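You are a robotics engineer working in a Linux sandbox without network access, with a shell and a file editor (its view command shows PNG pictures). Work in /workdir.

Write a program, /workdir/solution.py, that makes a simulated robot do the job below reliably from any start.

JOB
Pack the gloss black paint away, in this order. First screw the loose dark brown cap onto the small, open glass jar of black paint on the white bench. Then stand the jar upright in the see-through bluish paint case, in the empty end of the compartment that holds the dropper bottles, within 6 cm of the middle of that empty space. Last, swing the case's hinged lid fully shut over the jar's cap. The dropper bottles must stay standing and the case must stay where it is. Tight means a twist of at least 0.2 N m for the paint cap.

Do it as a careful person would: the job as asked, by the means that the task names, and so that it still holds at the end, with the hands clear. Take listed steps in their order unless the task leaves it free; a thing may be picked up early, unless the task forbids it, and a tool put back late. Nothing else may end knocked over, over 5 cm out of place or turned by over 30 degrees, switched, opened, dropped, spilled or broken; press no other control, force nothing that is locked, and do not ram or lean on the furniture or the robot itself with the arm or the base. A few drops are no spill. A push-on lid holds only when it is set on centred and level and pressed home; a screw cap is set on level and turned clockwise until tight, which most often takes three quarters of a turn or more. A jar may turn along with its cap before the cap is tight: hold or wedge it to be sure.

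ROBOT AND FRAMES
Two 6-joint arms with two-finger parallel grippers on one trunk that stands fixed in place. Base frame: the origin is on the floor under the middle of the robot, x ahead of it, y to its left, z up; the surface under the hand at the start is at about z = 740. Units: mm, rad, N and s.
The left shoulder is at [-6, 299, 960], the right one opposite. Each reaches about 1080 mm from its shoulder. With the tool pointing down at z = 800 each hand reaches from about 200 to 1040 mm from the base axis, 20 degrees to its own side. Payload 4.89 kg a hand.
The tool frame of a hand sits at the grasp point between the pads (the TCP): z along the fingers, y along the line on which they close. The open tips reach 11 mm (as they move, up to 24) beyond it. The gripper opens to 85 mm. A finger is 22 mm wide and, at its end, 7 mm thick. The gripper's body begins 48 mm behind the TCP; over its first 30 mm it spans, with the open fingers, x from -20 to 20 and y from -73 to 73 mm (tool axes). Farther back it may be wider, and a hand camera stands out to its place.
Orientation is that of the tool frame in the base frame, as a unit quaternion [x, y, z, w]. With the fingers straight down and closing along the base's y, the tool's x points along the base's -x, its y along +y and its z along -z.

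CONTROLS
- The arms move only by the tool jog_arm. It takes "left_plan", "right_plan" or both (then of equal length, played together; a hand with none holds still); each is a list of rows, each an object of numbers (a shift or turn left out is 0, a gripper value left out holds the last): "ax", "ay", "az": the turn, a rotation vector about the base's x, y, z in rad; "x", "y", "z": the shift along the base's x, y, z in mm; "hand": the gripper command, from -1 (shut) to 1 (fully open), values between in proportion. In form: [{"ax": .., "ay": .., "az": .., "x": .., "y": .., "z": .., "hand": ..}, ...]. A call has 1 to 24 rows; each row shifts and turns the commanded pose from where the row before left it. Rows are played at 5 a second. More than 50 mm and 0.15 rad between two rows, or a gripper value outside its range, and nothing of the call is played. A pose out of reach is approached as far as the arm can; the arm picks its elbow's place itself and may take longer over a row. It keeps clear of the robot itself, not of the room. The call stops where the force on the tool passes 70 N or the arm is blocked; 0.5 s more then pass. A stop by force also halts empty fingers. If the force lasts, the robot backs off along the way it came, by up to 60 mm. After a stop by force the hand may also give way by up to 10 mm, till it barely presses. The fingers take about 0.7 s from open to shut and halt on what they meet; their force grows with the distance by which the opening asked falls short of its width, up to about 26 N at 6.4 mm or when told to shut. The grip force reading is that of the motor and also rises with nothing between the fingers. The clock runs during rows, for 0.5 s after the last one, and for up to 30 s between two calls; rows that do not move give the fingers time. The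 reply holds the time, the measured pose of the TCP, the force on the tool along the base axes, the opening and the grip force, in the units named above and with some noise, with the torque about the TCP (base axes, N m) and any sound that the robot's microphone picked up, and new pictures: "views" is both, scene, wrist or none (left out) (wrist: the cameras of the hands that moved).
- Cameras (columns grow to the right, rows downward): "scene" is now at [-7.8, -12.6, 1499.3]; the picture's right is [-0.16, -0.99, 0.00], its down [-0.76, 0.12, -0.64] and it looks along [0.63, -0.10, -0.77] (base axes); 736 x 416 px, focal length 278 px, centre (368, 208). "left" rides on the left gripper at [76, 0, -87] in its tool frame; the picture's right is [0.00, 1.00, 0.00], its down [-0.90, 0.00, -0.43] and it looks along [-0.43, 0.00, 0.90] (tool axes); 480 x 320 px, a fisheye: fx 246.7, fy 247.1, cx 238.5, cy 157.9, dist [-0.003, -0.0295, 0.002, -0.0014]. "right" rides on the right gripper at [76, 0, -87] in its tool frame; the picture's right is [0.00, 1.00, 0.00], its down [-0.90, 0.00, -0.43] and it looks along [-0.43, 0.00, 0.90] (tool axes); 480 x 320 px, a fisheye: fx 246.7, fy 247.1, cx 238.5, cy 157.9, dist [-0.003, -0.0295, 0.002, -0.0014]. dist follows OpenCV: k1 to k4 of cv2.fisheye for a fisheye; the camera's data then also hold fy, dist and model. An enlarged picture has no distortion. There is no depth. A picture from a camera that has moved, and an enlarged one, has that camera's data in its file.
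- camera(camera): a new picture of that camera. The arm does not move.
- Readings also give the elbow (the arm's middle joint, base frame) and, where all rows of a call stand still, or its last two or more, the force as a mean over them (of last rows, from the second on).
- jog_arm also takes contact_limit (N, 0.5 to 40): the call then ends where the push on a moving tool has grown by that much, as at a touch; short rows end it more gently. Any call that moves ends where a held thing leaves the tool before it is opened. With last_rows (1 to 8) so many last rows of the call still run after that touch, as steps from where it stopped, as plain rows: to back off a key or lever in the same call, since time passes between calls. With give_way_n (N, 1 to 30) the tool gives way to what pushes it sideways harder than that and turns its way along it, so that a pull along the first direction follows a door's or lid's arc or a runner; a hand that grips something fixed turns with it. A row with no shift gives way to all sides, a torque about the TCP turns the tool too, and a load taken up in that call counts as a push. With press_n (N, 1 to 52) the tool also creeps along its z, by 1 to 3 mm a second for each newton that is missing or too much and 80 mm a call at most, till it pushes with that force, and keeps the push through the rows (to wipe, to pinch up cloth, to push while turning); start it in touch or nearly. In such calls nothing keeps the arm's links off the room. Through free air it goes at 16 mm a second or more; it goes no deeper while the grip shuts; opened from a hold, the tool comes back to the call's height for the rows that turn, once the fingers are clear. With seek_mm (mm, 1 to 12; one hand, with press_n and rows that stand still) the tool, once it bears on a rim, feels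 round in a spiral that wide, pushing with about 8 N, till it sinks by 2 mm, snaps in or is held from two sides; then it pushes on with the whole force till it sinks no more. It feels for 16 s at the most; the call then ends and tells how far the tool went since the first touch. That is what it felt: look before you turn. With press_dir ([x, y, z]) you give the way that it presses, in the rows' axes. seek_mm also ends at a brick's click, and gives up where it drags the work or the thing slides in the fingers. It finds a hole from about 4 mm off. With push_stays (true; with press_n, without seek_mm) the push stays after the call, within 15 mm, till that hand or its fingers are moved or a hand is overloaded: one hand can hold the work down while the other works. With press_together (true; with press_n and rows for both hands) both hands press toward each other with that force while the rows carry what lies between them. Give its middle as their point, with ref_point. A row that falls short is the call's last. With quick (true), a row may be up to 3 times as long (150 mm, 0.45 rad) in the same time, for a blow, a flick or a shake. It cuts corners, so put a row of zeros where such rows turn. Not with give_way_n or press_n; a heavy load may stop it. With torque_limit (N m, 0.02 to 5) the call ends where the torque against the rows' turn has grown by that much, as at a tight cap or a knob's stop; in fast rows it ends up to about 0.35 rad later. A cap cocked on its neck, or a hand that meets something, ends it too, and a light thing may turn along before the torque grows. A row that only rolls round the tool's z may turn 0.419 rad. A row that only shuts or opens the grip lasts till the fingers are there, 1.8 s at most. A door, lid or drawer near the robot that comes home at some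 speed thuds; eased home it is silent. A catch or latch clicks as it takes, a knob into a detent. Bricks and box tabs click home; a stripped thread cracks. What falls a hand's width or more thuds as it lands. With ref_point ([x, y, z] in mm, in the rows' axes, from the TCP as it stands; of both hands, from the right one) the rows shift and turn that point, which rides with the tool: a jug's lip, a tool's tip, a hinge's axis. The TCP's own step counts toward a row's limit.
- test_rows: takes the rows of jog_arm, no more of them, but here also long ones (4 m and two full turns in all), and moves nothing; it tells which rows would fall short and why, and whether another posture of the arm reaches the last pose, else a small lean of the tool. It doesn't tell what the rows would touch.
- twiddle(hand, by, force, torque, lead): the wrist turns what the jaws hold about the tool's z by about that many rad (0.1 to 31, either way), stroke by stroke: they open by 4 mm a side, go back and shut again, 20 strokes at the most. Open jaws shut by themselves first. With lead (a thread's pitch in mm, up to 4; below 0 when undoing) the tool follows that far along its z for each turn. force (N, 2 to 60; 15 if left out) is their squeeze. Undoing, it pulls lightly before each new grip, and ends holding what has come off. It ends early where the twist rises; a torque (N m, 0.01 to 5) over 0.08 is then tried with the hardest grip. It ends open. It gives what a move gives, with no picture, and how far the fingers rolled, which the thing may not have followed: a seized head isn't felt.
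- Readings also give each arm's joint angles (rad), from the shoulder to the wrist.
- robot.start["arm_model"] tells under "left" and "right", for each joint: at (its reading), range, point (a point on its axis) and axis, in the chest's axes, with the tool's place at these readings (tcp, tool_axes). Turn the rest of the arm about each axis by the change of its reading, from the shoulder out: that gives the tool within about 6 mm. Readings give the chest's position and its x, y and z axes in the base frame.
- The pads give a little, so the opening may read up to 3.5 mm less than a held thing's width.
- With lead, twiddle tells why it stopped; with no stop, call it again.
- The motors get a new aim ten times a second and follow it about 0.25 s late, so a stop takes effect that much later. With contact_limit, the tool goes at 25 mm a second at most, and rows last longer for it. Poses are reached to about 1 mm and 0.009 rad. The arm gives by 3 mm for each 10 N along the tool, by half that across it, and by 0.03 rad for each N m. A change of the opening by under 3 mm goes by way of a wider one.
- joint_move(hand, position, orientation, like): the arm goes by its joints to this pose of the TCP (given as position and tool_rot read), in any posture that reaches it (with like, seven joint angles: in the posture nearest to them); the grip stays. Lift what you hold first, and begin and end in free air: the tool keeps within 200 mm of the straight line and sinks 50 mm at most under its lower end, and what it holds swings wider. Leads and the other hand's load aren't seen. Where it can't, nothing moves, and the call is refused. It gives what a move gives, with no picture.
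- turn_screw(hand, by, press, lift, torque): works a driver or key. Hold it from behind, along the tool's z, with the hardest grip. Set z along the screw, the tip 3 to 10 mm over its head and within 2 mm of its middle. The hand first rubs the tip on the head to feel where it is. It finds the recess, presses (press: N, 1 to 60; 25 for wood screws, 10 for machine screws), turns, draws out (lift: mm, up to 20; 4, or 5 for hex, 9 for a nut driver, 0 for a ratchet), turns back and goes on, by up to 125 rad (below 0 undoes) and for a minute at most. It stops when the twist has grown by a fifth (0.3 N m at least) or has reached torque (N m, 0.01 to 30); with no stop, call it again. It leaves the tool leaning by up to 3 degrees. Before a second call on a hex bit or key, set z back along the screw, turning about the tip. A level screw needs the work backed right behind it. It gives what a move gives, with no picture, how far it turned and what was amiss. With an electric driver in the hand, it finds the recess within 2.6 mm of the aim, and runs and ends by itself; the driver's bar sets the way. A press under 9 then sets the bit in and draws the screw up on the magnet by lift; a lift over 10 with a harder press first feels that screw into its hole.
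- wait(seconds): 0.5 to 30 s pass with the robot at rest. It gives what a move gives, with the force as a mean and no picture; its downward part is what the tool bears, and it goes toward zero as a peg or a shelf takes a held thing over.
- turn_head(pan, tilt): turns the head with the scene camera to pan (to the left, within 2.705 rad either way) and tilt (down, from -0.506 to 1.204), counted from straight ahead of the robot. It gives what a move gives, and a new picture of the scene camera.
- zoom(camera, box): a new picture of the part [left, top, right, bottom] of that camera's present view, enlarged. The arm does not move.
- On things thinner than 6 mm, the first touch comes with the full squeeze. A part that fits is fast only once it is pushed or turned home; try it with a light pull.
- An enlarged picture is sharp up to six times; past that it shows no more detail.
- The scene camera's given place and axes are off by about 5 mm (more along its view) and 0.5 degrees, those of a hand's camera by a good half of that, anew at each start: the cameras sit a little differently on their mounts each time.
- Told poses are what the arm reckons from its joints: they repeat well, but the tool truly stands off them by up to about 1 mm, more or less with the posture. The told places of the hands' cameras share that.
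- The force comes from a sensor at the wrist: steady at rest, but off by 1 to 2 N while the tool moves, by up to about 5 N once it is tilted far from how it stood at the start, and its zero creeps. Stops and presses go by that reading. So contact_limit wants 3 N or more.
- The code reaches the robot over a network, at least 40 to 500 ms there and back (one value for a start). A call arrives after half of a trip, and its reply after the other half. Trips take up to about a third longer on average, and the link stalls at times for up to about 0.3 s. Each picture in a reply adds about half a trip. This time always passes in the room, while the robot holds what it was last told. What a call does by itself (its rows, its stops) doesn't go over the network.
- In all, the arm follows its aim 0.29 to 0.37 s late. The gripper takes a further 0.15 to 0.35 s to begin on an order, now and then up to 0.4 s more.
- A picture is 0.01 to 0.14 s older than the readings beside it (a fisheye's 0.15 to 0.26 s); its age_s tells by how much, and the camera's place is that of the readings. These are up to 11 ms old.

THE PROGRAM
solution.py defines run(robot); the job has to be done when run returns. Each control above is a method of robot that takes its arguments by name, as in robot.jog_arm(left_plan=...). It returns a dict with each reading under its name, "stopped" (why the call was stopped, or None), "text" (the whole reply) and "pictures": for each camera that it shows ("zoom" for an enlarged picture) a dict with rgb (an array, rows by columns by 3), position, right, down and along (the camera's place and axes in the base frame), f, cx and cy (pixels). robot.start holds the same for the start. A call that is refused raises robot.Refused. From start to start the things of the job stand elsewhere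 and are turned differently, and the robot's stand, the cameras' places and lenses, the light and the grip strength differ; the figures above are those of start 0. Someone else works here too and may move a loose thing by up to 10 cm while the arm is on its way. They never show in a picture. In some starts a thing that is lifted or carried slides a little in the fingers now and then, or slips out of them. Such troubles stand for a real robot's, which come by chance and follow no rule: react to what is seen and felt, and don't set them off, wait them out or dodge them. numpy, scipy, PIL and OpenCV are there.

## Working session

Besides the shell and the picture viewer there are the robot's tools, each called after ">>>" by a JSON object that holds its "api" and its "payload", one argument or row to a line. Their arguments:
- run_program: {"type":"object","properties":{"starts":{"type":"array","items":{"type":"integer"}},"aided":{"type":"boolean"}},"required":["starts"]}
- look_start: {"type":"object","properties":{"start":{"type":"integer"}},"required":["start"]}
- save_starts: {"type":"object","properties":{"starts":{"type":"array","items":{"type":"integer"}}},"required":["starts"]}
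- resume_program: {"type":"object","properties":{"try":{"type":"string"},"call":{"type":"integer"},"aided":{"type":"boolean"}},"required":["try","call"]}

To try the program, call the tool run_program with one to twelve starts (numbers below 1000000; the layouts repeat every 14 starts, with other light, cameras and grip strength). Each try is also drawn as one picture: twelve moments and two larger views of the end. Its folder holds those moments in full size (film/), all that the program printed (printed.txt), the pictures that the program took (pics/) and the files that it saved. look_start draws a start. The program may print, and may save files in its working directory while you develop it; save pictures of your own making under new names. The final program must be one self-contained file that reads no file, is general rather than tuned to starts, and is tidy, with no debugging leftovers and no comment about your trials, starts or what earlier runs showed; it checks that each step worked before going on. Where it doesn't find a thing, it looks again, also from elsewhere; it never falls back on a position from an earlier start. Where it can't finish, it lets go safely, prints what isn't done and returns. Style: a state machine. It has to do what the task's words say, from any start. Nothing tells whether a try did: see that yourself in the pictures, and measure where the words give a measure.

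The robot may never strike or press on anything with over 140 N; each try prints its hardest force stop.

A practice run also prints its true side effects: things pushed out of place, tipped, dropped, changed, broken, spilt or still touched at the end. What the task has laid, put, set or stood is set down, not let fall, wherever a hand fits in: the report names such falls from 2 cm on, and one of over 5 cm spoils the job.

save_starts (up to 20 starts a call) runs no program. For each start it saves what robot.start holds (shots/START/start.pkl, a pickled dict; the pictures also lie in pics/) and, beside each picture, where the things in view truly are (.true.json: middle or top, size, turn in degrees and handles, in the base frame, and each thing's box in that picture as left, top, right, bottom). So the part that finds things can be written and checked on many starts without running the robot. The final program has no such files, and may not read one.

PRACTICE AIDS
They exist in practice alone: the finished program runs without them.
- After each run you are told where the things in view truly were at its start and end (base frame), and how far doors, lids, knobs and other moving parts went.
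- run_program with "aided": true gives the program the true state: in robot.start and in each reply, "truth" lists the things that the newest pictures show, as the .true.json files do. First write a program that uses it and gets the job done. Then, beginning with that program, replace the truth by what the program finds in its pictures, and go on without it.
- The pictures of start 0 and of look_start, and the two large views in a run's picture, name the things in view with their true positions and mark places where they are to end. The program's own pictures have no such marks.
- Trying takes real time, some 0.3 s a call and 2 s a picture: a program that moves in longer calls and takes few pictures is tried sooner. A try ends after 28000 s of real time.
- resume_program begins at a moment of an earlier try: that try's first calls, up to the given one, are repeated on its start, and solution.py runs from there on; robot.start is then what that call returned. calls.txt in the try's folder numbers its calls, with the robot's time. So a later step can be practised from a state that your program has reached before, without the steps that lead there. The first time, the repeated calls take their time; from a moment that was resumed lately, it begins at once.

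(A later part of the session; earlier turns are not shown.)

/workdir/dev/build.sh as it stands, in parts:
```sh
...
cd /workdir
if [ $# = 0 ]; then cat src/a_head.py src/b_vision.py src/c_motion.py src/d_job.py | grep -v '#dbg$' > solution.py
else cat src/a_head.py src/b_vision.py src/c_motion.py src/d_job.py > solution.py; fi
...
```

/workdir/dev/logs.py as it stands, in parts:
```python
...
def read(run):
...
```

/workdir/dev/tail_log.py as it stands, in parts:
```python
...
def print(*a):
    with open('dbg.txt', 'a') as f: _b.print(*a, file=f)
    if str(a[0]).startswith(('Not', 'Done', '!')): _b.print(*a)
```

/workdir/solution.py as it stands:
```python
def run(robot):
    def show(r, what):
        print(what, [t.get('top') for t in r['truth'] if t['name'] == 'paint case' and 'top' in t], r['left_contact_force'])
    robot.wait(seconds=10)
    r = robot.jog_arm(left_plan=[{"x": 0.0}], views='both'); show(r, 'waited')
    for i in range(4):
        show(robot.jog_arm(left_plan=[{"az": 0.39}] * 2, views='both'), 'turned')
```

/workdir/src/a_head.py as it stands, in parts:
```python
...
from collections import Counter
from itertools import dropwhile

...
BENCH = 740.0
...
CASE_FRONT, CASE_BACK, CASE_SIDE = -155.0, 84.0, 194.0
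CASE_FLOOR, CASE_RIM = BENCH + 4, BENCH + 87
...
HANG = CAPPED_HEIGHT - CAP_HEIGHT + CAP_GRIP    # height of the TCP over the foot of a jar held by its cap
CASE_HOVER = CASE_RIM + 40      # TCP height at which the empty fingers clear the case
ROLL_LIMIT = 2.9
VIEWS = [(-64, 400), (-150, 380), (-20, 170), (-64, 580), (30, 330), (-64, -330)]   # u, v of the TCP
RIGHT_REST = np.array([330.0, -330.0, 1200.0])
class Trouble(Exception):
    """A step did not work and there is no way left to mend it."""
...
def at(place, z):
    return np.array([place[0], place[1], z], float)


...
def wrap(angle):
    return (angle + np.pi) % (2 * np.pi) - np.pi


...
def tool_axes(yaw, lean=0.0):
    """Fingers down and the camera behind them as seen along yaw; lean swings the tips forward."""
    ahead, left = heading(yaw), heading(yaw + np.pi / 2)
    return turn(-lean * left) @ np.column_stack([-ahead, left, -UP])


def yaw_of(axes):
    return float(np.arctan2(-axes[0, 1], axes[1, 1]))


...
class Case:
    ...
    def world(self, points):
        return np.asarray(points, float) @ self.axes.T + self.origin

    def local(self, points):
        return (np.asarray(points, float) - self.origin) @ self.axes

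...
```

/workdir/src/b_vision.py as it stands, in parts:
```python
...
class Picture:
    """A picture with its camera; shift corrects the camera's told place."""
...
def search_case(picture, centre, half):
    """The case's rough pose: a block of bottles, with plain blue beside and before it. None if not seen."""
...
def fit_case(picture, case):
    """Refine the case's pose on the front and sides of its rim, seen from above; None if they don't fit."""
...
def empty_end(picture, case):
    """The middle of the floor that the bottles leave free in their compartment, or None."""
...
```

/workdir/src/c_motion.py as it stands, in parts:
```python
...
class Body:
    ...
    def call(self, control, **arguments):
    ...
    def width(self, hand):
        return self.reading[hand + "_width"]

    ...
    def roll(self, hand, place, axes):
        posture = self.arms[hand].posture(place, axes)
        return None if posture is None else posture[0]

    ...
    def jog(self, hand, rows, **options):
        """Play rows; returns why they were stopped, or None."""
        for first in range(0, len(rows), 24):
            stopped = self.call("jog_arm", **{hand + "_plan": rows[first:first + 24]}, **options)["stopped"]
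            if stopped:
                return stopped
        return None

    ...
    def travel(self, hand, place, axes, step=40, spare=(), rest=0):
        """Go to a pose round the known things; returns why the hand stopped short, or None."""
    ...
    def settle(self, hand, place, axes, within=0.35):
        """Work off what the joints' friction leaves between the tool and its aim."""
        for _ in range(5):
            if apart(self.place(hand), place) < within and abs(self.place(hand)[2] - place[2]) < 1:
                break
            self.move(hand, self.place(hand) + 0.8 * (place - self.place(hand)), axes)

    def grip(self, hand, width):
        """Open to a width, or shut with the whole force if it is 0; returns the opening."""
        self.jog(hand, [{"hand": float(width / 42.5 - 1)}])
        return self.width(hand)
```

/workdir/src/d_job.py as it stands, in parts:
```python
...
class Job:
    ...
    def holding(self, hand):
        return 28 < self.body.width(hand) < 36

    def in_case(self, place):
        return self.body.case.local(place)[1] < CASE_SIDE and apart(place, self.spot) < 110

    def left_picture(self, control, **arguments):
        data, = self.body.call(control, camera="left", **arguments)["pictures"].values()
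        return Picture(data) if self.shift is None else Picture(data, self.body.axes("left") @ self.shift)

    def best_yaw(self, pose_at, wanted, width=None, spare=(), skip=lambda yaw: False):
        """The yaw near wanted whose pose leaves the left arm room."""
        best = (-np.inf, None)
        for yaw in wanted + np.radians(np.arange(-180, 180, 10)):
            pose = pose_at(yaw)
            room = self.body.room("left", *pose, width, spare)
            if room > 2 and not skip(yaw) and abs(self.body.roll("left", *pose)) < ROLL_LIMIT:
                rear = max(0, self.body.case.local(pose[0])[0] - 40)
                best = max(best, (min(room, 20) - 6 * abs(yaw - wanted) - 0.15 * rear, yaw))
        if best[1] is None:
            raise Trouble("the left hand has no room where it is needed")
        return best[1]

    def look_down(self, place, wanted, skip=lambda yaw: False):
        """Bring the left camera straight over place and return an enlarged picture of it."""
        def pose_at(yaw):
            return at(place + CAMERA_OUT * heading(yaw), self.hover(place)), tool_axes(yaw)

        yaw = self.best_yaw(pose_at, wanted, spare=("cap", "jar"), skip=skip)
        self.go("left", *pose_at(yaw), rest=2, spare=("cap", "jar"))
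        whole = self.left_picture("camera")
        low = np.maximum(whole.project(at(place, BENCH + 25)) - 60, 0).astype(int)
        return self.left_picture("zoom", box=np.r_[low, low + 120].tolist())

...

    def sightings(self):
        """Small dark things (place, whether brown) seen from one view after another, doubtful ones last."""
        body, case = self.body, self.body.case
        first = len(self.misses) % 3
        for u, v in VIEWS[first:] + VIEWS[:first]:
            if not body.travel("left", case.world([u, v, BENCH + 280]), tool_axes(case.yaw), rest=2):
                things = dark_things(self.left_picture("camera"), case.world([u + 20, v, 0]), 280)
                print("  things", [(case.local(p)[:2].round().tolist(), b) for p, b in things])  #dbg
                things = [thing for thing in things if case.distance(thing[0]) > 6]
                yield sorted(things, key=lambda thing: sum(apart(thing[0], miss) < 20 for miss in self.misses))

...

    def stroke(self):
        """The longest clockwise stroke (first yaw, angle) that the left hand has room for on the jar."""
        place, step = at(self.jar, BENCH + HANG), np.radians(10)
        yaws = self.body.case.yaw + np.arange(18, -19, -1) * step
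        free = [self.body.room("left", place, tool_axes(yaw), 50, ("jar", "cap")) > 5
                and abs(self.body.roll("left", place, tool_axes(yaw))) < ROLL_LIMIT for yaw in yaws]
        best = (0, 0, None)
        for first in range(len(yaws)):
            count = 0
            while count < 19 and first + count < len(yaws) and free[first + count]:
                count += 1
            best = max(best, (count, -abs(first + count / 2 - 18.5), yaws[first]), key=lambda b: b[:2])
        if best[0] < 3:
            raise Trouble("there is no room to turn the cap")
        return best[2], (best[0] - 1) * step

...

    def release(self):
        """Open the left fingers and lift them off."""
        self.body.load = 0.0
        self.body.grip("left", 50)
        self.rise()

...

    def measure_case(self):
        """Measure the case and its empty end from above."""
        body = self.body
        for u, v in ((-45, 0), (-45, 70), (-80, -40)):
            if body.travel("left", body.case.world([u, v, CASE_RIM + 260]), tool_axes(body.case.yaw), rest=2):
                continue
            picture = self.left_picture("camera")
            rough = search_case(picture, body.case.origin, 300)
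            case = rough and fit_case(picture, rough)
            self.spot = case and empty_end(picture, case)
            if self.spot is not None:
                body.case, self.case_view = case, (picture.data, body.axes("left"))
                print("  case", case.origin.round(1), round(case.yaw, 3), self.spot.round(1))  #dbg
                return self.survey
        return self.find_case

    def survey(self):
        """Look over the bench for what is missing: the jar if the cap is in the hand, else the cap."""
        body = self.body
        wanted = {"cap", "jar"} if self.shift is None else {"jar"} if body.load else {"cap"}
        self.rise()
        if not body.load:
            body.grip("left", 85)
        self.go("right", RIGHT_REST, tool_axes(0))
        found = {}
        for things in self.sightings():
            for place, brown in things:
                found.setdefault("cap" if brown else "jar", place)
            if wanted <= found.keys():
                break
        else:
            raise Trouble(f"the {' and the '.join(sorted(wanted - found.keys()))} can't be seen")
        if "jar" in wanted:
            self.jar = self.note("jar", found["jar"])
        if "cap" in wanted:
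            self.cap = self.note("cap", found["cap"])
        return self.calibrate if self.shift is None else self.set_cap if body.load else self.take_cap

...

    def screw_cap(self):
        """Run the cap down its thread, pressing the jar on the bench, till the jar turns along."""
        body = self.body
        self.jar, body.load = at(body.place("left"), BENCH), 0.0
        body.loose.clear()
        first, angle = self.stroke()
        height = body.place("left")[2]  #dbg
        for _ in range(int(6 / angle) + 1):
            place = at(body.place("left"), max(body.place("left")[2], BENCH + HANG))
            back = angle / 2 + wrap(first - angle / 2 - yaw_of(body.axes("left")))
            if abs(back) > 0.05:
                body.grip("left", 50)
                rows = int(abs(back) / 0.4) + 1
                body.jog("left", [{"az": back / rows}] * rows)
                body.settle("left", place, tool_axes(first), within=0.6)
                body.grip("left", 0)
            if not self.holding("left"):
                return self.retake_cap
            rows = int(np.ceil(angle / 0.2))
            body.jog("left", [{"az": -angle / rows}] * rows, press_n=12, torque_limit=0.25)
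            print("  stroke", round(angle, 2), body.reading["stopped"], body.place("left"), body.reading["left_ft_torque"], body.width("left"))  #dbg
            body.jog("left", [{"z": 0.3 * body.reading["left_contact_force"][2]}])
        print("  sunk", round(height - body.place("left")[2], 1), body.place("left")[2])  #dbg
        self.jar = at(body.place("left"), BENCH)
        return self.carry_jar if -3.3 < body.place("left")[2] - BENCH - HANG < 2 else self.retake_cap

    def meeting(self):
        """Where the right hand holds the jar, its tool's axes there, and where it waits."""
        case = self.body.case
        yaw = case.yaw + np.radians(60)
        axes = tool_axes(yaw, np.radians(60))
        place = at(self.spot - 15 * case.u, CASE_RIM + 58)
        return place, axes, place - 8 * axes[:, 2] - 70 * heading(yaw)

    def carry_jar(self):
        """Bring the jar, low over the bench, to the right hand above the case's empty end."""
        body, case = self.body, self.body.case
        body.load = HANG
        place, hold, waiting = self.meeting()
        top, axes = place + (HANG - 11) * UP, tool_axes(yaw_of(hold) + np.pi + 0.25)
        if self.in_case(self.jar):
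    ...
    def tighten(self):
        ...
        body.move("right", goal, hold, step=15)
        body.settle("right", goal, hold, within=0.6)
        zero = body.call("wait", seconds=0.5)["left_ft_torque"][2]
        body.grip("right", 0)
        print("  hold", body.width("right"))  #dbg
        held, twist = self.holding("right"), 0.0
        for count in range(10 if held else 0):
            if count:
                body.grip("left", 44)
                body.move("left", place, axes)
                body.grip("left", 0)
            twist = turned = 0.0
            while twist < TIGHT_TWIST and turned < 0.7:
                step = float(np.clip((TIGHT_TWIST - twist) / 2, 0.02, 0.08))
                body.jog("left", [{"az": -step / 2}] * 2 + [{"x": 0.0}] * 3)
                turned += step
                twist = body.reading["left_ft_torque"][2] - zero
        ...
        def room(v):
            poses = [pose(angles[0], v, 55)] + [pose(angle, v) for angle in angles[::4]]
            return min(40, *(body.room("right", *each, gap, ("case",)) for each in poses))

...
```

```bash
cd /workdir; python3 - <<'E'
def sub(path, old, new):
    s=open(path).read(); assert s.count(old)==1,(path,old,s.count(old)); open(path,'w').write(s.replace(old,new))
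def between(path, a, b, new):
    s=open(path).read(); i=s.index(a); j=s.index(b,i); open(path,'w').write(s[:i]+new+s[j:])
V='src/b_vision.py'; J='src/d_job.py'; H='src/a_head.py'
sub(H,"from itertools import dropwhile","from itertools import dropwhile, takewhile")
sub(H,"ROLL_LIMIT = 2.9\n","""TAKE_GAP, REGRIP_GAP = 50, 44   # openings to come down over the cap, and to turn back round it
ROLL_LIMIT = 2.9
HALF_TURN = np.radians(np.arange(0, 181, 10))
""")
between(J,'    def stroke','    def release','''    def room_to_turn(self, yaw, angles):
        """Up to which of these angles from yaw the left hand, working on the jar, stays clear."""
        place = at(self.jar, BENCH + HANG)

        def clear(angle):
            axes = tool_axes(yaw + angle)
            return (self.body.room("left", place, axes, REGRIP_GAP, ("jar", "cap")) > 8
                    and abs(self.body.roll("left", place, axes)) < ROLL_LIMIT)

        return max(map(abs, takewhile(clear, angles)), default=0.0)

    def working_yaw(self):
        """The yaw at which the left hand takes up its work on the jar."""
        across = self.body.case.yaw + np.pi / 2
        if self.in_case(self.jar):
            return across - np.pi
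        yaws = across + np.column_stack([HALF_TURN, -HALF_TURN]).ravel()
        return max(yaws, key=lambda yaw: self.room_to_turn(yaw, -HALF_TURN))

''')
between(J,'    def left_picture','    def best_yaw','''    def picture(self, hand, control="camera", **arguments):
        data, = self.body.call(control, camera=hand, **arguments)["pictures"].values()
        known = hand == "left" and self.shift is not None
        return Picture(data, self.body.axes(hand) @ self.shift) if known else Picture(data)

''')
s=open(J).read()
s=s.replace('self.left_picture("camera")','self.picture("left")').replace('self.left_picture("zoom"','self.picture("left", "zoom"')
s=s.replace('body.grip("left", 50)','body.grip("left", TAKE_GAP)').replace('body.grip("left", 44)','body.grip("left", REGRIP_GAP)')
s=s.replace(', 50, (',', TAKE_GAP, (')
open(J,'w').write(s)
sub(J,'    def sightings(self):','''    def case_views(self, hand):
        """The case's pose and its picture, as this hand's camera shows them from one view after another."""
        body = self.body
        for u, v in ((-45, 0), (-45, 70 if hand == "left" else -70), (-80, -40)):
            if not body.travel(hand, body.case.world([u, v, CASE_RIM + 260]), tool_axes(body.case.yaw), rest=2):
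                picture = self.picture(hand)
                rough = search_case(picture, body.case.origin, 300)
                case = rough and fit_case(picture, rough)
                if case:
                    yield case, picture

    def sightings(self):''')
between(J,'    def measure_case','    def survey','''    def measure_case(self):
        """Measure the case and its empty end from above."""
        body = self.body
        for case, picture in self.case_views("left"):
            self.spot = empty_end(picture, case)
            if self.spot is not None:
                body.case, self.case_view = case, (picture.data, body.axes("left"))
                print("  case", case.origin.round(1), round(case.yaw, 3), self.spot.round(1))  #dbg
                return self.survey
        return self.find_case

''')
between(J,'    def screw_cap','    def meeting','''    def screw_cap(self):
        """Run the cap down its thread, pressing the jar on the bench, till the jar turns along."""
        body = self.body
        self.jar, body.load = at(body.place("left"), BENCH), 0.0
        body.loose.clear()
        yaw = yaw_of(body.axes("left"))
        ahead = self.room_to_turn(yaw, -HALF_TURN[1:])
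        behind = min(self.room_to_turn(yaw, HALF_TURN[1:]), np.pi - ahead)
        stroke = ahead + behind
        if stroke < 0.3:
            raise Trouble("there is no room to turn the cap")
        height = body.place("left")[2]  #dbg
        for _ in range(int(6 / stroke) + 1):
            place = at(body.place("left"), max(body.place("left")[2], BENCH + HANG))
            back = stroke / 2 + wrap(yaw + behind - stroke / 2 - yaw_of(body.axes("left")))
            if abs(back) > 0.05:
                body.grip("left", REGRIP_GAP)
                rows = int(abs(back) / 0.4) + 1
                body.jog("left", [{"az": back / rows}] * rows)
                body.settle("left", place, tool_axes(yaw + behind), within=0.6)
                body.grip("left", 0)
            if not self.holding("left"):
                return self.retake_cap
            rows = int(np.ceil(stroke / 0.2))
            body.jog("left", [{"az": -stroke / rows}] * rows, press_n=12, torque_limit=0.25)
            print("  stroke", round(behind, 2), round(stroke, 2), body.reading["stopped"], body.place("left"), body.reading["left_ft_torque"], body.width("left"))  #dbg
            body.jog("left", [{"z": 0.3 * body.reading["left_contact_force"][2]}])
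        print("  sunk", round(height - body.place("left")[2], 1), body.place("left")[2])  #dbg
        self.jar = at(body.place("left"), BENCH)
        return self.check_case if -3.3 < body.place("left")[2] - BENCH - HANG < 2 else self.retake_cap

    def check_case(self):
        """See with the right hand's camera that the case has stayed where it was; else go by its new place."""
        body = self.body
        corners = [(CASE_FRONT, v, 0) for v in (-CASE_SIDE, CASE_SIDE)]
        body.grip("right", 85)
        case, _ = next(self.case_views("right"), (body.case, None))
        print("  moved", np.linalg.norm(case.world(corners) - body.case.world(corners), axis=1).round(1))  #dbg
        if np.linalg.norm(case.world(corners) - body.case.world(corners), axis=1).max() > 12:
            print("! case moved")  #dbg
            body.case, self.spot = case, case.world(body.case.local(self.spot))
        return self.carry_jar

''')
E
dev/build.sh log; grep -n "stroke()\|left_picture" solution.py
```

```text
(no output)
```

>>> {"api": "run_program", "payload": {
  "starts": [5,13,12,3008,3009,3010,3011,3012,3013,3014,3015,3016],
  "aided": true
}}

```text
start 5: the program ran to its end; ended at 215 s after 111 calls; force stops 0; side effects: none; picture: runs/022_start5/film.png
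truly, at the start (base frame, mm): paint jar middle [636.0, 98.0, 763.0], turned -25.0 degrees; paint case top [560.0, -156.0, 744.0], turned 135.0 degrees; paint case lid middle [634.0, -231.0, 948.0], turned to 100.0 degrees (shut 0.0, open 100.0)
truly, at the end (base frame, mm): paint jar middle [654.0, -66.0, 767.0], turned 89.0 degrees; paint case top [560.0, -156.0, 744.0], turned 135.0 degrees; paint case lid middle [531.0, -128.0, 826.0], turned to -0.0 degrees (shut 0.0, open 100.0); dropper bottle middle [501.0, -118.0, 784.0], turned 135.0 degrees; dropper bottle middle [482.0, -137.0, 784.0], turned 135.0 degrees; dropper bottle middle [539.0, -80.0, 784.0], turned 135.0 degrees; paint case middle [534.0, -131.0, 784.0], turned 135.0 degrees; dropper bottle middle [463.0, -156.0, 784.0], turned 135.0 degrees; dropper bottle middle [520.0, -137.0, 784.0], turned 135.0 degrees; dropper bottle middle [558.0, -61.0, 784.0], turned 135.0 degrees; dropper bottle middle [501.0, -156.0, 784.0], turned 135.0 degrees; dropper bottle middle [558.0, -99.0, 784.0], turned 135.0 degrees; dropper bottle middle [482.0, -175.0, 784.0], turned 135.0 degrees; dropper bottle middle [577.0, -80.0, 784.0], turned 135.0 degrees; dropper bottle middle [539.0, -156.0, 784.0], turned 135.0 degrees; dropper bottle middle [558.0, -137.0, 784.0], turned 135.0 degrees
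truly, parts that move: paint case lid turns from 0 (shut) to 100 (open) degrees: 100 at the start, -0 to 100 on the way, -0 at the end; airbrush trigger slides from 0 (shut) to 4 (open) mm: -0 at the start, -0 to -0 on the way, -0 at the end
Done: the capped jar stands in the shut case.

start 13: the program ran to its end; ended at 219 s after 129 calls; force stops 0; side effects: none; picture: runs/022_start13/film.png
truly, at the start (base frame, mm): paint jar middle [456.0, 467.0, 763.0], turned -35.0 degrees; paint case lid middle [611.0, 235.0, 948.0], turned to 100.0 degrees (shut 0.0, open 100.0)
truly, at the end (base frame, mm): paint jar middle [510.0, 363.0, 767.0], turned 64.0 degrees; paint case top [506.0, 235.0, 744.0], turned 180.0 degrees; paint case lid middle [467.0, 235.0, 826.0], turned to -0.0 degrees (shut 0.0, open 100.0); dropper bottle middle [438.0, 221.0, 784.0], turned -180.0 degrees; dropper bottle middle [438.0, 194.0, 784.0], turned -180.0 degrees; dropper bottle middle [438.0, 274.0, 784.0], turned -180.0 degrees; paint case middle [471.0, 235.0, 784.0], turned 180.0 degrees; dropper bottle middle [438.0, 167.0, 784.0], turned -180.0 degrees; dropper bottle middle [464.0, 221.0, 784.0], turned -180.0 degrees; dropper bottle middle [438.0, 301.0, 784.0], turned -180.0 degrees; dropper bottle middle [464.0, 194.0, 784.0], turned -180.0 degrees; dropper bottle middle [464.0, 274.0, 784.0], turned -180.0 degrees; dropper bottle middle [464.0, 167.0, 784.0], turned -180.0 degrees; dropper bottle middle [464.0, 301.0, 784.0], turned -180.0 degrees; dropper bottle middle [491.0, 221.0, 784.0], turned -180.0 degrees; dropper bottle middle [491.0, 247.0, 784.0], turned -180.0 degrees
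truly, parts that move: paint case lid turns from 0 (shut) to 100 (open) degrees: 100 at the start, -0 to 100 on the way, -0 at the end; airbrush trigger slides from 0 (shut) to 4 (open) mm: -0 at the start, -0 to -0 on the way, -0 at the end
Done: the capped jar stands in the shut case.

start 12: the program ran to its end; ended at 241 s after 117 calls; force stops 0; side effects: none; picture: runs/022_start12/film.png
truly, at the start (base frame, mm): paint jar middle [709.0, 33.0, 763.0], turned -76.0 degrees; paint case top [560.0, -156.0, 744.0], turned 135.0 degrees; paint case lid middle [634.0, -231.0, 948.0], turned to 100.0 degrees (shut 0.0, open 100.0)
truly, at the end (base frame, mm): paint jar middle [655.0, -64.0, 767.0], turned 7.0 degrees; paint case top [560.0, -156.0, 744.0], turned 135.0 degrees; paint case lid middle [531.0, -128.0, 826.0], turned to -0.0 degrees (shut 0.0, open 100.0); dropper bottle middle [501.0, -118.0, 784.0], turned 135.0 degrees; dropper bottle middle [539.0, -80.0, 784.0], turned 135.0 degrees; dropper bottle middle [482.0, -137.0, 784.0], turned 135.0 degrees; paint case middle [534.0, -131.0, 784.0], turned 135.0 degrees; dropper bottle middle [558.0, -61.0, 784.0], turned 135.0 degrees; dropper bottle middle [463.0, -156.0, 784.0], turned 135.0 degrees; dropper bottle middle [520.0, -137.0, 784.0], turned 135.0 degrees; dropper bottle middle [558.0, -99.0, 784.0], turned 135.0 degrees; dropper bottle middle [501.0, -156.0, 784.0], turned 135.0 degrees; dropper bottle middle [577.0, -80.0, 784.0], turned 135.0 degrees; dropper bottle middle [482.0, -175.0, 784.0], turned 135.0 degrees; dropper bottle middle [558.0, -137.0, 784.0], turned 135.0 degrees; dropper bottle middle [539.0, -156.0, 784.0], turned 135.0 degrees
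truly, parts that move: paint case lid turns from 0 (shut) to 100 (open) degrees: 100 at the start, -0 to 100 on the way, -0 at the end; airbrush trigger slides from 0 (shut) to 4 (open) mm: -0 at the start, -0 to -0 on the way, -0 at the end
! seek [  2.26   2.02 -10.9 ]
Done: the capped jar stands in the shut case.

start 3008: the program ran to its end; ended at 229 s after 110 calls; force stops 0; side effects: none; picture: runs/022_start3008/film.png
truly, at the start (base frame, mm): paint jar middle [709.0, 33.0, 763.0], turned -76.0 degrees; paint case top [560.0, -156.0, 744.0], turned 135.0 degrees; paint case lid middle [634.0, -231.0, 948.0], turned to 100.0 degrees (shut 0.0, open 100.0); dropper bottle middle [558.0, -250.0, 784.0], turned 135.0 degrees; dropper bottle middle [539.0, -232.0, 784.0], turned 135.0 degrees; dropper bottle middle [577.0, -231.0, 784.0], turned 135.0 degrees; dropper bottle middle [558.0, -213.0, 784.0], turned 135.0 degrees; dropper bottle middle [539.0, -269.0, 784.0], turned 135.0 degrees; dropper bottle middle [520.0, -251.0, 784.0], turned 135.0 degrees; dropper bottle middle [520.0, -213.0, 784.0], turned 135.0 degrees; dropper bottle middle [539.0, -194.0, 784.0], turned 135.0 degrees; dropper bottle middle [577.0, -194.0, 784.0], turned 135.0 degrees; dropper bottle middle [501.0, -232.0, 784.0], turned 135.0 degrees; dropper bottle middle [520.0, -288.0, 784.0], turned 135.0 degrees; dropper bottle middle [501.0, -270.0, 784.0], turned 135.0 degrees; dropper bottle middle [558.0, -175.0, 784.0], turned 135.0 degrees
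truly, at the end (base frame, mm): paint jar middle [654.0, -65.0, 767.0], turned 6.0 degrees; paint case top [560.0, -156.0, 744.0], turned 135.0 degrees; paint case lid middle [531.0, -128.0, 826.0], turned to -0.0 degrees (shut 0.0, open 100.0); dropper bottle middle [501.0, -118.0, 784.0], turned 135.0 degrees; dropper bottle middle [482.0, -137.0, 784.0], turned 135.0 degrees; dropper bottle middle [539.0, -80.0, 784.0], turned 135.0 degrees; paint case middle [534.0, -131.0, 784.0], turned 135.0 degrees; dropper bottle middle [463.0, -156.0, 784.0], turned 135.0 degrees; dropper bottle middle [558.0, -61.0, 784.0], turned 135.0 degrees; dropper bottle middle [520.0, -137.0, 784.0], turned 135.0 degrees; dropper bottle middle [501.0, -156.0, 784.0], turned 135.0 degrees; dropper bottle middle [558.0, -99.0, 784.0], turned 135.0 degrees; dropper bottle middle [482.0, -175.0, 784.0], turned 135.0 degrees; dropper bottle middle [577.0, -80.0, 784.0], turned 135.0 degrees; dropper bottle middle [539.0, -156.0, 784.0], turned 135.0 degrees; dropper bottle middle [558.0, -137.0, 784.0], turned 135.0 degrees
truly, parts that move: paint case lid turns from 0 (shut) to 100 (open) degrees: 100 at the start, -0 to 100 on the way, -0 at the end; airbrush trigger slides from 0 (shut) to 4 (open) mm: -0 at the start, -0 to -0 on the way, -0 at the end
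Done: the capped jar stands in the shut case.

start 3009: the program ran to its end; ended at 246 s after 125 calls; force stops 0; side effects: none; picture: runs/022_start3009/film.png
truly, at the start (base frame, mm): paint jar middle [456.0, 467.0, 763.0], turned -35.0 degrees; paint case lid middle [611.0, 235.0, 948.0], turned to 100.0 degrees (shut 0.0, open 100.0)
truly, at the end (base frame, mm): paint jar middle [510.0, 368.0, 767.0], turned 61.0 degrees; paint case top [506.0, 235.0, 744.0], turned 180.0 degrees; paint case lid middle [467.0, 235.0, 826.0], turned to -0.0 degrees (shut 0.0, open 100.0); dropper bottle middle [438.0, 221.0, 784.0], turned -180.0 degrees; dropper bottle middle [438.0, 194.0, 784.0], turned -180.0 degrees; dropper bottle middle [438.0, 274.0, 784.0], turned -180.0 degrees; paint case middle [471.0, 235.0, 784.0], turned 180.0 degrees; dropper bottle middle [438.0, 167.0, 784.0], turned -180.0 degrees; dropper bottle middle [464.0, 221.0, 784.0], turned -180.0 degrees; dropper bottle middle [438.0, 301.0, 784.0], turned -180.0 degrees; dropper bottle middle [464.0, 194.0, 784.0], turned -180.0 degrees; dropper bottle middle [464.0, 274.0, 784.0], turned -180.0 degrees; dropper bottle middle [464.0, 167.0, 784.0], turned -180.0 degrees; dropper bottle middle [464.0, 301.0, 784.0], turned -180.0 degrees; dropper bottle middle [491.0, 221.0, 784.0], turned -180.0 degrees; dropper bottle middle [491.0, 247.0, 784.0], turned -180.0 degrees
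truly, parts that move: paint case lid turns from 0 (shut) to 100 (open) degrees: 100 at the start, -0 to 100 on the way, -0 at the end; airbrush trigger slides from 0 (shut) to 4 (open) mm: -0 at the start, -0 to -0 on the way, -0 at the end; pressure knob turns from 0 (shut) to 240 (open) degrees: 120 at the start, 120 to 120 on the way, 120 at the end
Done: the capped jar stands in the shut case.

start 3010: the program ran to its end; ended at 202 s after 99 calls; force stops 0; side effects: none; picture: runs/022_start3010/film.png
truly, at the start (base frame, mm): paint jar middle [785.0, 10.0, 763.0], turned -99.0 degrees; paint case top [560.0, -156.0, 744.0], turned 135.0 degrees; paint case lid middle [634.0, -231.0, 948.0], turned to 100.0 degrees (shut 0.0, open 100.0)
truly, at the end (base frame, mm): paint jar middle [656.0, -63.0, 767.0], turned 163.0 degrees; paint case top [560.0, -156.0, 744.0], turned 135.0 degrees; paint case lid middle [531.0, -128.0, 826.0], turned to -0.0 degrees (shut 0.0, open 100.0); dropper bottle middle [501.0, -118.0, 784.0], turned 135.0 degrees; dropper bottle middle [539.0, -80.0, 784.0], turned 135.0 degrees; dropper bottle middle [482.0, -137.0, 784.0], turned 135.0 degrees; paint case middle [534.0, -131.0, 784.0], turned 135.0 degrees; dropper bottle middle [558.0, -61.0, 784.0], turned 135.0 degrees; dropper bottle middle [463.0, -156.0, 784.0], turned 135.0 degrees; dropper bottle middle [520.0, -137.0, 784.0], turned 135.0 degrees; dropper bottle middle [558.0, -99.0, 784.0], turned 135.0 degrees; dropper bottle middle [501.0, -156.0, 784.0], turned 135.0 degrees; dropper bottle middle [577.0, -80.0, 784.0], turned 135.0 degrees; dropper bottle middle [482.0, -175.0, 784.0], turned 135.0 degrees; dropper bottle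 middle [558.0, -137.0, 784.0], turned 135.0 degrees; dropper bottle middle [539.0, -156.0, 784.0], turned 135.0 degrees
truly, parts that move: paint case lid turns from 0 (shut) to 100 (open) degrees: 100 at the start, -0 to 100 on the way, -0 at the end; airbrush trigger slides from 0 (shut) to 4 (open) mm: -0 at the start, -0 to -0 on the way, -0 at the end
! retake
Done: the capped jar stands in the shut case.

start 3011: the program ran to its end; ended at 172 s after 84 calls; force stops 0; side effects: none; picture: runs/022_start3011/film.png
truly, at the start (base frame, mm): paint jar middle [946.0, 215.0, 763.0], turned -149.0 degrees; paint case top [560.0, -157.0, 744.0], turned 135.0 degrees; paint case lid middle [634.0, -231.0, 948.0], turned to 100.0 degrees (shut 0.0, open 100.0)
truly, at the end (base frame, mm): paint jar middle [654.0, -66.0, 767.0], turned 113.0 degrees; paint case top [560.0, -156.0, 744.0], turned 135.0 degrees; paint case lid middle [531.0, -128.0, 826.0], turned to -0.0 degrees (shut 0.0, open 100.0); dropper bottle middle [501.0, -118.0, 784.0], turned 135.0 degrees; dropper bottle middle [482.0, -137.0, 784.0], turned 135.0 degrees; dropper bottle middle [539.0, -80.0, 784.0], turned 135.0 degrees; paint case middle [534.0, -131.0, 784.0], turned 135.0 degrees; dropper bottle middle [463.0, -156.0, 784.0], turned 135.0 degrees; dropper bottle middle [520.0, -137.0, 784.0], turned 135.0 degrees; dropper bottle middle [558.0, -61.0, 784.0], turned 135.0 degrees; dropper bottle middle [501.0, -156.0, 784.0], turned 135.0 degrees; dropper bottle middle [558.0, -99.0, 784.0], turned 135.0 degrees; dropper bottle middle [482.0, -175.0, 784.0], turned 135.0 degrees; dropper bottle middle [577.0, -80.0, 784.0], turned 135.0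 degrees; dropper bottle middle [539.0, -156.0, 784.0], turned 135.0 degrees; dropper bottle middle [558.0, -137.0, 784.0], turned 135.0 degrees
truly, parts that move: paint case lid turns from 0 (shut) to 100 (open) degrees: 100 at the start, -0 to 100 on the way, -0 at the end; airbrush trigger slides from 0 (shut) to 4 (open) mm: -0 at the start, -0 to -0 on the way, -0 at the end; pressure knob turns from 0 (shut) to 240 (open) degrees: 120 at the start, 120 to 120 on the way, 120 at the end
Done: the capped jar stands in the shut case.

start 3012: the program ran to its end; ended at 167 s after 84 calls; force stops 0; side effects: none; picture: runs/022_start3012/film.png
truly, at the start (base frame, mm): paint jar middle [831.0, 339.0, 763.0], turned 157.0 degrees; paint case top [595.0, -121.0, 744.0], turned 135.0 degrees; paint case lid middle [669.0, -195.0, 948.0], turned to 100.0 degrees (shut 0.0, open 100.0); dropper bottle middle [460.0, -159.0, 784.0], turned 135.0 degrees; dropper bottle middle [498.0, -121.0, 784.0], turned 135.0 degrees; dropper bottle middle [442.0, -178.0, 784.0], turned 135.0 degrees; dropper bottle middle [498.0, -158.0, 784.0], turned 135.0 degrees; dropper bottle middle [479.0, -177.0, 784.0], turned 135.0 degrees; dropper bottle middle [517.0, -140.0, 784.0], turned 135.0 degrees; dropper bottle middle [517.0, -102.0, 784.0], turned 135.0 degrees; dropper bottle middle [423.0, -196.0, 784.0], turned 135.0 degrees; dropper bottle middle [517.0, -177.0, 784.0], turned 135.0 degrees; dropper bottle middle [498.0, -196.0, 784.0], turned 135.0 degrees; dropper bottle middle [536.0, -121.0, 784.0], turned 135.0 degrees; dropper bottle middle [536.0, -158.0, 784.0], turned 135.0 degrees; dropper bottle middle [479.0, -215.0,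 784.0], turned 135.0 degrees
truly, at the end (base frame, mm): paint jar middle [690.0, -30.0, 767.0], turned 58.0 degrees; paint case top [595.0, -121.0, 744.0], turned 135.0 degrees; paint case lid middle [567.0, -93.0, 826.0], turned to -0.0 degrees (shut 0.0, open 100.0); dropper bottle middle [536.0, -83.0, 784.0], turned 135.0 degrees; dropper bottle middle [574.0, -45.0, 784.0], turned 135.0 degrees; dropper bottle middle [517.0, -102.0, 784.0], turned 135.0 degrees; paint case middle [570.0, -96.0, 784.0], turned 135.0 degrees; dropper bottle middle [593.0, -26.0, 784.0], turned 135.0 degrees; dropper bottle middle [498.0, -121.0, 784.0], turned 135.0 degrees; dropper bottle middle [555.0, -102.0, 784.0], turned 135.0 degrees; dropper bottle middle [593.0, -64.0, 784.0], turned 135.0 degrees; dropper bottle middle [536.0, -121.0, 784.0], turned 135.0 degrees; dropper bottle middle [612.0, -45.0, 784.0], turned 135.0 degrees; dropper bottle middle [517.0, -140.0, 784.0], turned 135.0 degrees; dropper bottle middle [593.0, -102.0, 784.0], turned 135.0 degrees; dropper bottle middle [574.0, -120.0, 784.0], turned 135.0 degrees
truly, parts that move: paint case lid turns from 0 (shut) to 100 (open) degrees: 100 at the start, -0 to 100 on the way, -0 at the end; airbrush trigger slides from 0 (shut) to 4 (open) mm: -0 at the start, -0 to -0 on the way, -0 at the end
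Done: the capped jar stands in the shut case.

start 3013: the program ran to its end; ended at 177 s after 82 calls; force stops 0; side effects: none; picture: runs/022_start3013/film.png
truly, at the start (base frame, mm): paint jar middle [692.0, 81.0, 763.0], turned 130.0 degrees; paint case top [560.0, -156.0, 744.0], turned 135.0 degrees; paint case lid middle [634.0, -231.0, 948.0], turned to 100.0 degrees (shut 0.0, open 100.0)
truly, at the end (base frame, mm): paint jar middle [654.0, -65.0, 767.0], turned 32.0 degrees; paint case top [560.0, -156.0, 744.0], turned 135.0 degrees; paint case lid middle [531.0, -128.0, 826.0], turned to -0.0 degrees (shut 0.0, open 100.0); dropper bottle middle [501.0, -118.0, 784.0], turned 135.0 degrees; dropper bottle middle [482.0, -137.0, 784.0], turned 135.0 degrees; dropper bottle middle [539.0, -80.0, 784.0], turned 135.0 degrees; paint case middle [534.0, -131.0, 784.0], turned 135.0 degrees; dropper bottle middle [463.0, -156.0, 784.0], turned 135.0 degrees; dropper bottle middle [520.0, -137.0, 784.0], turned 135.0 degrees; dropper bottle middle [558.0, -61.0, 784.0], turned 135.0 degrees; dropper bottle middle [501.0, -156.0, 784.0], turned 135.0 degrees; dropper bottle middle [558.0, -99.0, 784.0], turned 135.0 degrees; dropper bottle middle [482.0, -175.0, 784.0], turned 135.0 degrees; dropper bottle middle [577.0, -80.0, 784.0], turned 135.0 degrees; dropper bottle middle [539.0, -156.0, 784.0], turned 135.0 degrees; dropper bottle middle [558.0, -137.0, 784.0], turned 135.0 degrees
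truly, parts that move: paint case lid turns from 0 (shut) to 100 (open) degrees: 100 at the start, -0 to 100 on the way, -0 at the end; airbrush trigger slides from 0 (shut) to 4 (open) mm: -0 at the start, -0 to -0 on the way, -0 at the end; compressor switch turns from -14 (shut) to 14 (open) degrees: -14 at the start, -14 to -14 on the way, -14 at the end
Done: the capped jar stands in the shut case.

start 3014: the program ran to its end; ended at 189 s after 82 calls; force stops 0; side effects: none; picture: runs/022_start3014/film.png
truly, at the start (base frame, mm): paint jar middle [380.0, 732.0, 763.0], turned 118.0 degrees; paint case lid middle [611.0, 235.0, 948.0], turned to 100.0 degrees (shut 0.0, open 100.0); dropper bottle middle [491.0, 60.0, 784.0], turned -180.0 degrees; dropper bottle middle [438.0, 60.0, 784.0], turned -180.0 degrees; dropper bottle middle [518.0, 60.0, 784.0], turned -180.0 degrees; dropper bottle middle [491.0, 87.0, 784.0], turned -180.0 degrees; dropper bottle middle [438.0, 87.0, 784.0], turned -180.0 degrees; dropper bottle middle [518.0, 87.0, 784.0], turned -180.0 degrees; dropper bottle middle [545.0, 60.0, 784.0], turned -180.0 degrees; dropper bottle middle [464.0, 114.0, 784.0], turned -180.0 degrees; dropper bottle middle [491.0, 114.0, 784.0], turned -180.0 degrees; dropper bottle middle [438.0, 114.0, 784.0], turned -180.0 degrees; dropper bottle middle [518.0, 114.0, 784.0], turned -180.0 degrees; dropper bottle middle [572.0, 60.0, 784.0], turned -180.0 degrees; dropper bottle middle [464.0, 140.0, 784.0], turned -180.0 degrees; dropper bottle middle [491.0, 140.0, 784.0], turned -180.0 degrees
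truly, at the end (base frame, mm): paint jar middle [508.0, 367.0, 767.0], turned 20.0 degrees; paint case top [506.0, 235.0, 744.0], turned 180.0 degrees; paint case lid middle [467.0, 235.0, 826.0], turned to -0.0 degrees (shut 0.0, open 100.0); dropper bottle middle [438.0, 221.0, 784.0], turned -180.0 degrees; dropper bottle middle [438.0, 194.0, 784.0], turned -180.0 degrees; dropper bottle middle [438.0, 274.0, 784.0], turned -180.0 degrees; paint case middle [471.0, 235.0, 784.0], turned 180.0 degrees; dropper bottle middle [438.0, 167.0, 784.0], turned -180.0 degrees; dropper bottle middle [464.0, 221.0, 784.0], turned -180.0 degrees; dropper bottle middle [437.0, 301.0, 784.0], turned -180.0 degrees; dropper bottle middle [464.0, 194.0, 784.0], turned -180.0 degrees; dropper bottle middle [464.0, 274.0, 784.0], turned -180.0 degrees; dropper bottle middle [464.0, 167.0, 784.0], turned -180.0 degrees; dropper bottle middle [464.0, 301.0, 784.0], turned -180.0 degrees; dropper bottle middle [491.0, 221.0, 784.0], turned -180.0 degrees; dropper bottle middle [491.0, 248.0, 784.0], turned -180.0 degrees
truly, parts that move: paint case lid turns from 0 (shut) to 100 (open) degrees: 100 at the start, -0 to 100 on the way, -0 at the end; airbrush trigger slides from 0 (shut) to 4 (open) mm: -0 at the start, -0 to -0 on the way, -0 at the end; pressure knob turns from 0 (shut) to 240 (open) degrees: 120 at the start, 120 to 120 on the way, 120 at the end
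Done: the capped jar stands in the shut case.

start 3015: the program ran to its end; ended at 202 s after 106 calls; force stops 0; side effects: none; picture: runs/022_start3015/film.png
truly, at the start (base frame, mm): paint jar middle [636.0, 98.0, 763.0], turned -25.0 degrees; paint case top [560.0, -156.0, 744.0], turned 135.0 degrees; paint case lid middle [634.0, -231.0, 948.0], turned to 100.0 degrees (shut 0.0, open 100.0)
truly, at the end (base frame, mm): paint jar middle [655.0, -66.0, 767.0], turned -124.0 degrees; paint case top [560.0, -156.0, 744.0], turned 135.0 degrees; paint case lid middle [531.0, -128.0, 826.0], turned to -0.0 degrees (shut 0.0, open 100.0); dropper bottle middle [501.0, -118.0, 784.0], turned 135.0 degrees; dropper bottle middle [482.0, -137.0, 784.0], turned 135.0 degrees; dropper bottle middle [539.0, -80.0, 784.0], turned 135.0 degrees; paint case middle [534.0, -131.0, 784.0], turned 135.0 degrees; dropper bottle middle [463.0, -156.0, 784.0], turned 135.0 degrees; dropper bottle middle [520.0, -137.0, 784.0], turned 135.0 degrees; dropper bottle middle [558.0, -61.0, 784.0], turned 135.0 degrees; dropper bottle middle [501.0, -156.0, 784.0], turned 135.0 degrees; dropper bottle middle [558.0, -99.0, 784.0], turned 135.0 degrees; dropper bottle middle [482.0, -175.0, 784.0], turned 135.0 degrees; dropper bottle middle [577.0, -80.0, 784.0], turned 135.0 degrees; dropper bottle middle [539.0, -156.0, 784.0], turned 135.0 degrees; dropper bottle middle [558.0, -137.0, 784.0], turned 135.0 degrees
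truly, parts that move: paint case lid turns from 0 (shut) to 100 (open) degrees: 100 at the start, -0 to 100 on the way, -0 at the end; airbrush trigger slides from 0 (shut) to 4 (open) mm: -0 at the start, -0 to -0 on the way, -0 at the end
! slid -1.35 3.13
! seek [ -1.75   1.28 -10.7 ]
! not seated
Done: the capped jar stands in the shut case.

start 3016: the program ran to its end; ended at 163 s after 88 calls; force stops 0; side effects: none; picture: runs/022_start3016/film.png
truly, at the start (base frame, mm): paint jar middle [448.0, 554.0, 763.0], turned 15.0 degrees; paint case lid middle [561.0, 285.0, 948.0], turned to 100.0 degrees (shut 0.0, open 100.0)
truly, at the end (base frame, mm): paint jar middle [461.0, 421.0, 767.0], turned -83.0 degrees; paint case top [456.0, 285.0, 744.0], turned 180.0 degrees; paint case lid middle [417.0, 285.0, 826.0], turned to -0.0 degrees (shut 0.0, open 100.0); dropper bottle middle [388.0, 244.0, 784.0], turned -180.0 degrees; dropper bottle middle [388.0, 217.0, 784.0], turned -180.0 degrees; dropper bottle middle [388.0, 271.0, 784.0], turned -180.0 degrees; dropper bottle middle [414.0, 244.0, 784.0], turned -180.0 degrees; dropper bottle middle [414.0, 217.0, 784.0], turned -180.0 degrees; dropper bottle middle [388.0, 163.0, 784.0], turned -180.0 degrees; dropper bottle middle [414.0, 271.0, 784.0], turned -180.0 degrees; paint case middle [421.0, 285.0, 784.0], turned 180.0 degrees; dropper bottle middle [414.0, 190.0, 784.0], turned -180.0 degrees; dropper bottle middle [388.0, 324.0, 784.0], turned -180.0 degrees; dropper bottle middle [415.0, 163.0, 784.0], turned -180.0 degrees; dropper bottle middle [388.0, 137.0, 784.0], turned -180.0 degrees; dropper bottle middle [441.0, 217.0, 784.0], turned -180.0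 degrees
truly, parts that move: paint case lid turns from 0 (shut) to 100 (open) degrees: 100 at the start, -0 to 100 on the way, -0 at the end; airbrush trigger slides from 0 (shut) to 4 (open) mm: -0 at the start, -0 to -0 on the way, -0 at the end; pressure knob turns from 0 (shut) to 240 (open) degrees: 120 at the start, 120 to 120 on the way, 120 at the end
Done: the capped jar stands in the shut case.
```

```bash
cd /workdir && ls runs | tail -5 && grep -h moved runs/022*/dbg.txt | head -30; wc -l src/*.py; cat dev/build.sh
```

```text
022_start3013
022_start3014
022_start3015
022_start3016
022_start5
  moved [5.3 5.7]
  moved [3.7 4.2]
  moved [4.  1.8]
  moved [4.1 4.4]
  moved [5.2 6. ]
  moved [3.2 2.1]
  moved [3.9 1.8]
  moved [4.6 0.2]
  moved [3.1 1.8]
  moved [5.1 4.4]
  moved [2.6 3. ]
  moved [4.6 5.9]
  122 src/a_head.py
  224 src/b_vision.py
  220 src/c_motion.py
  500 src/d_job.py
 1066 total
#!/bin/bash
cd /workdir
if [ $# = 0 ]; then cat src/a_head.py src/b_vision.py src/c_motion.py src/d_job.py | grep -v '#dbg$' > solution.py
else cat src/a_head.py src/b_vision.py src/c_motion.py src/d_job.py > solution.py; fi
for t in "$@"; do cat dev/tail_$t.py >> solution.py; done
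python3 -m py_compile solution.py
```

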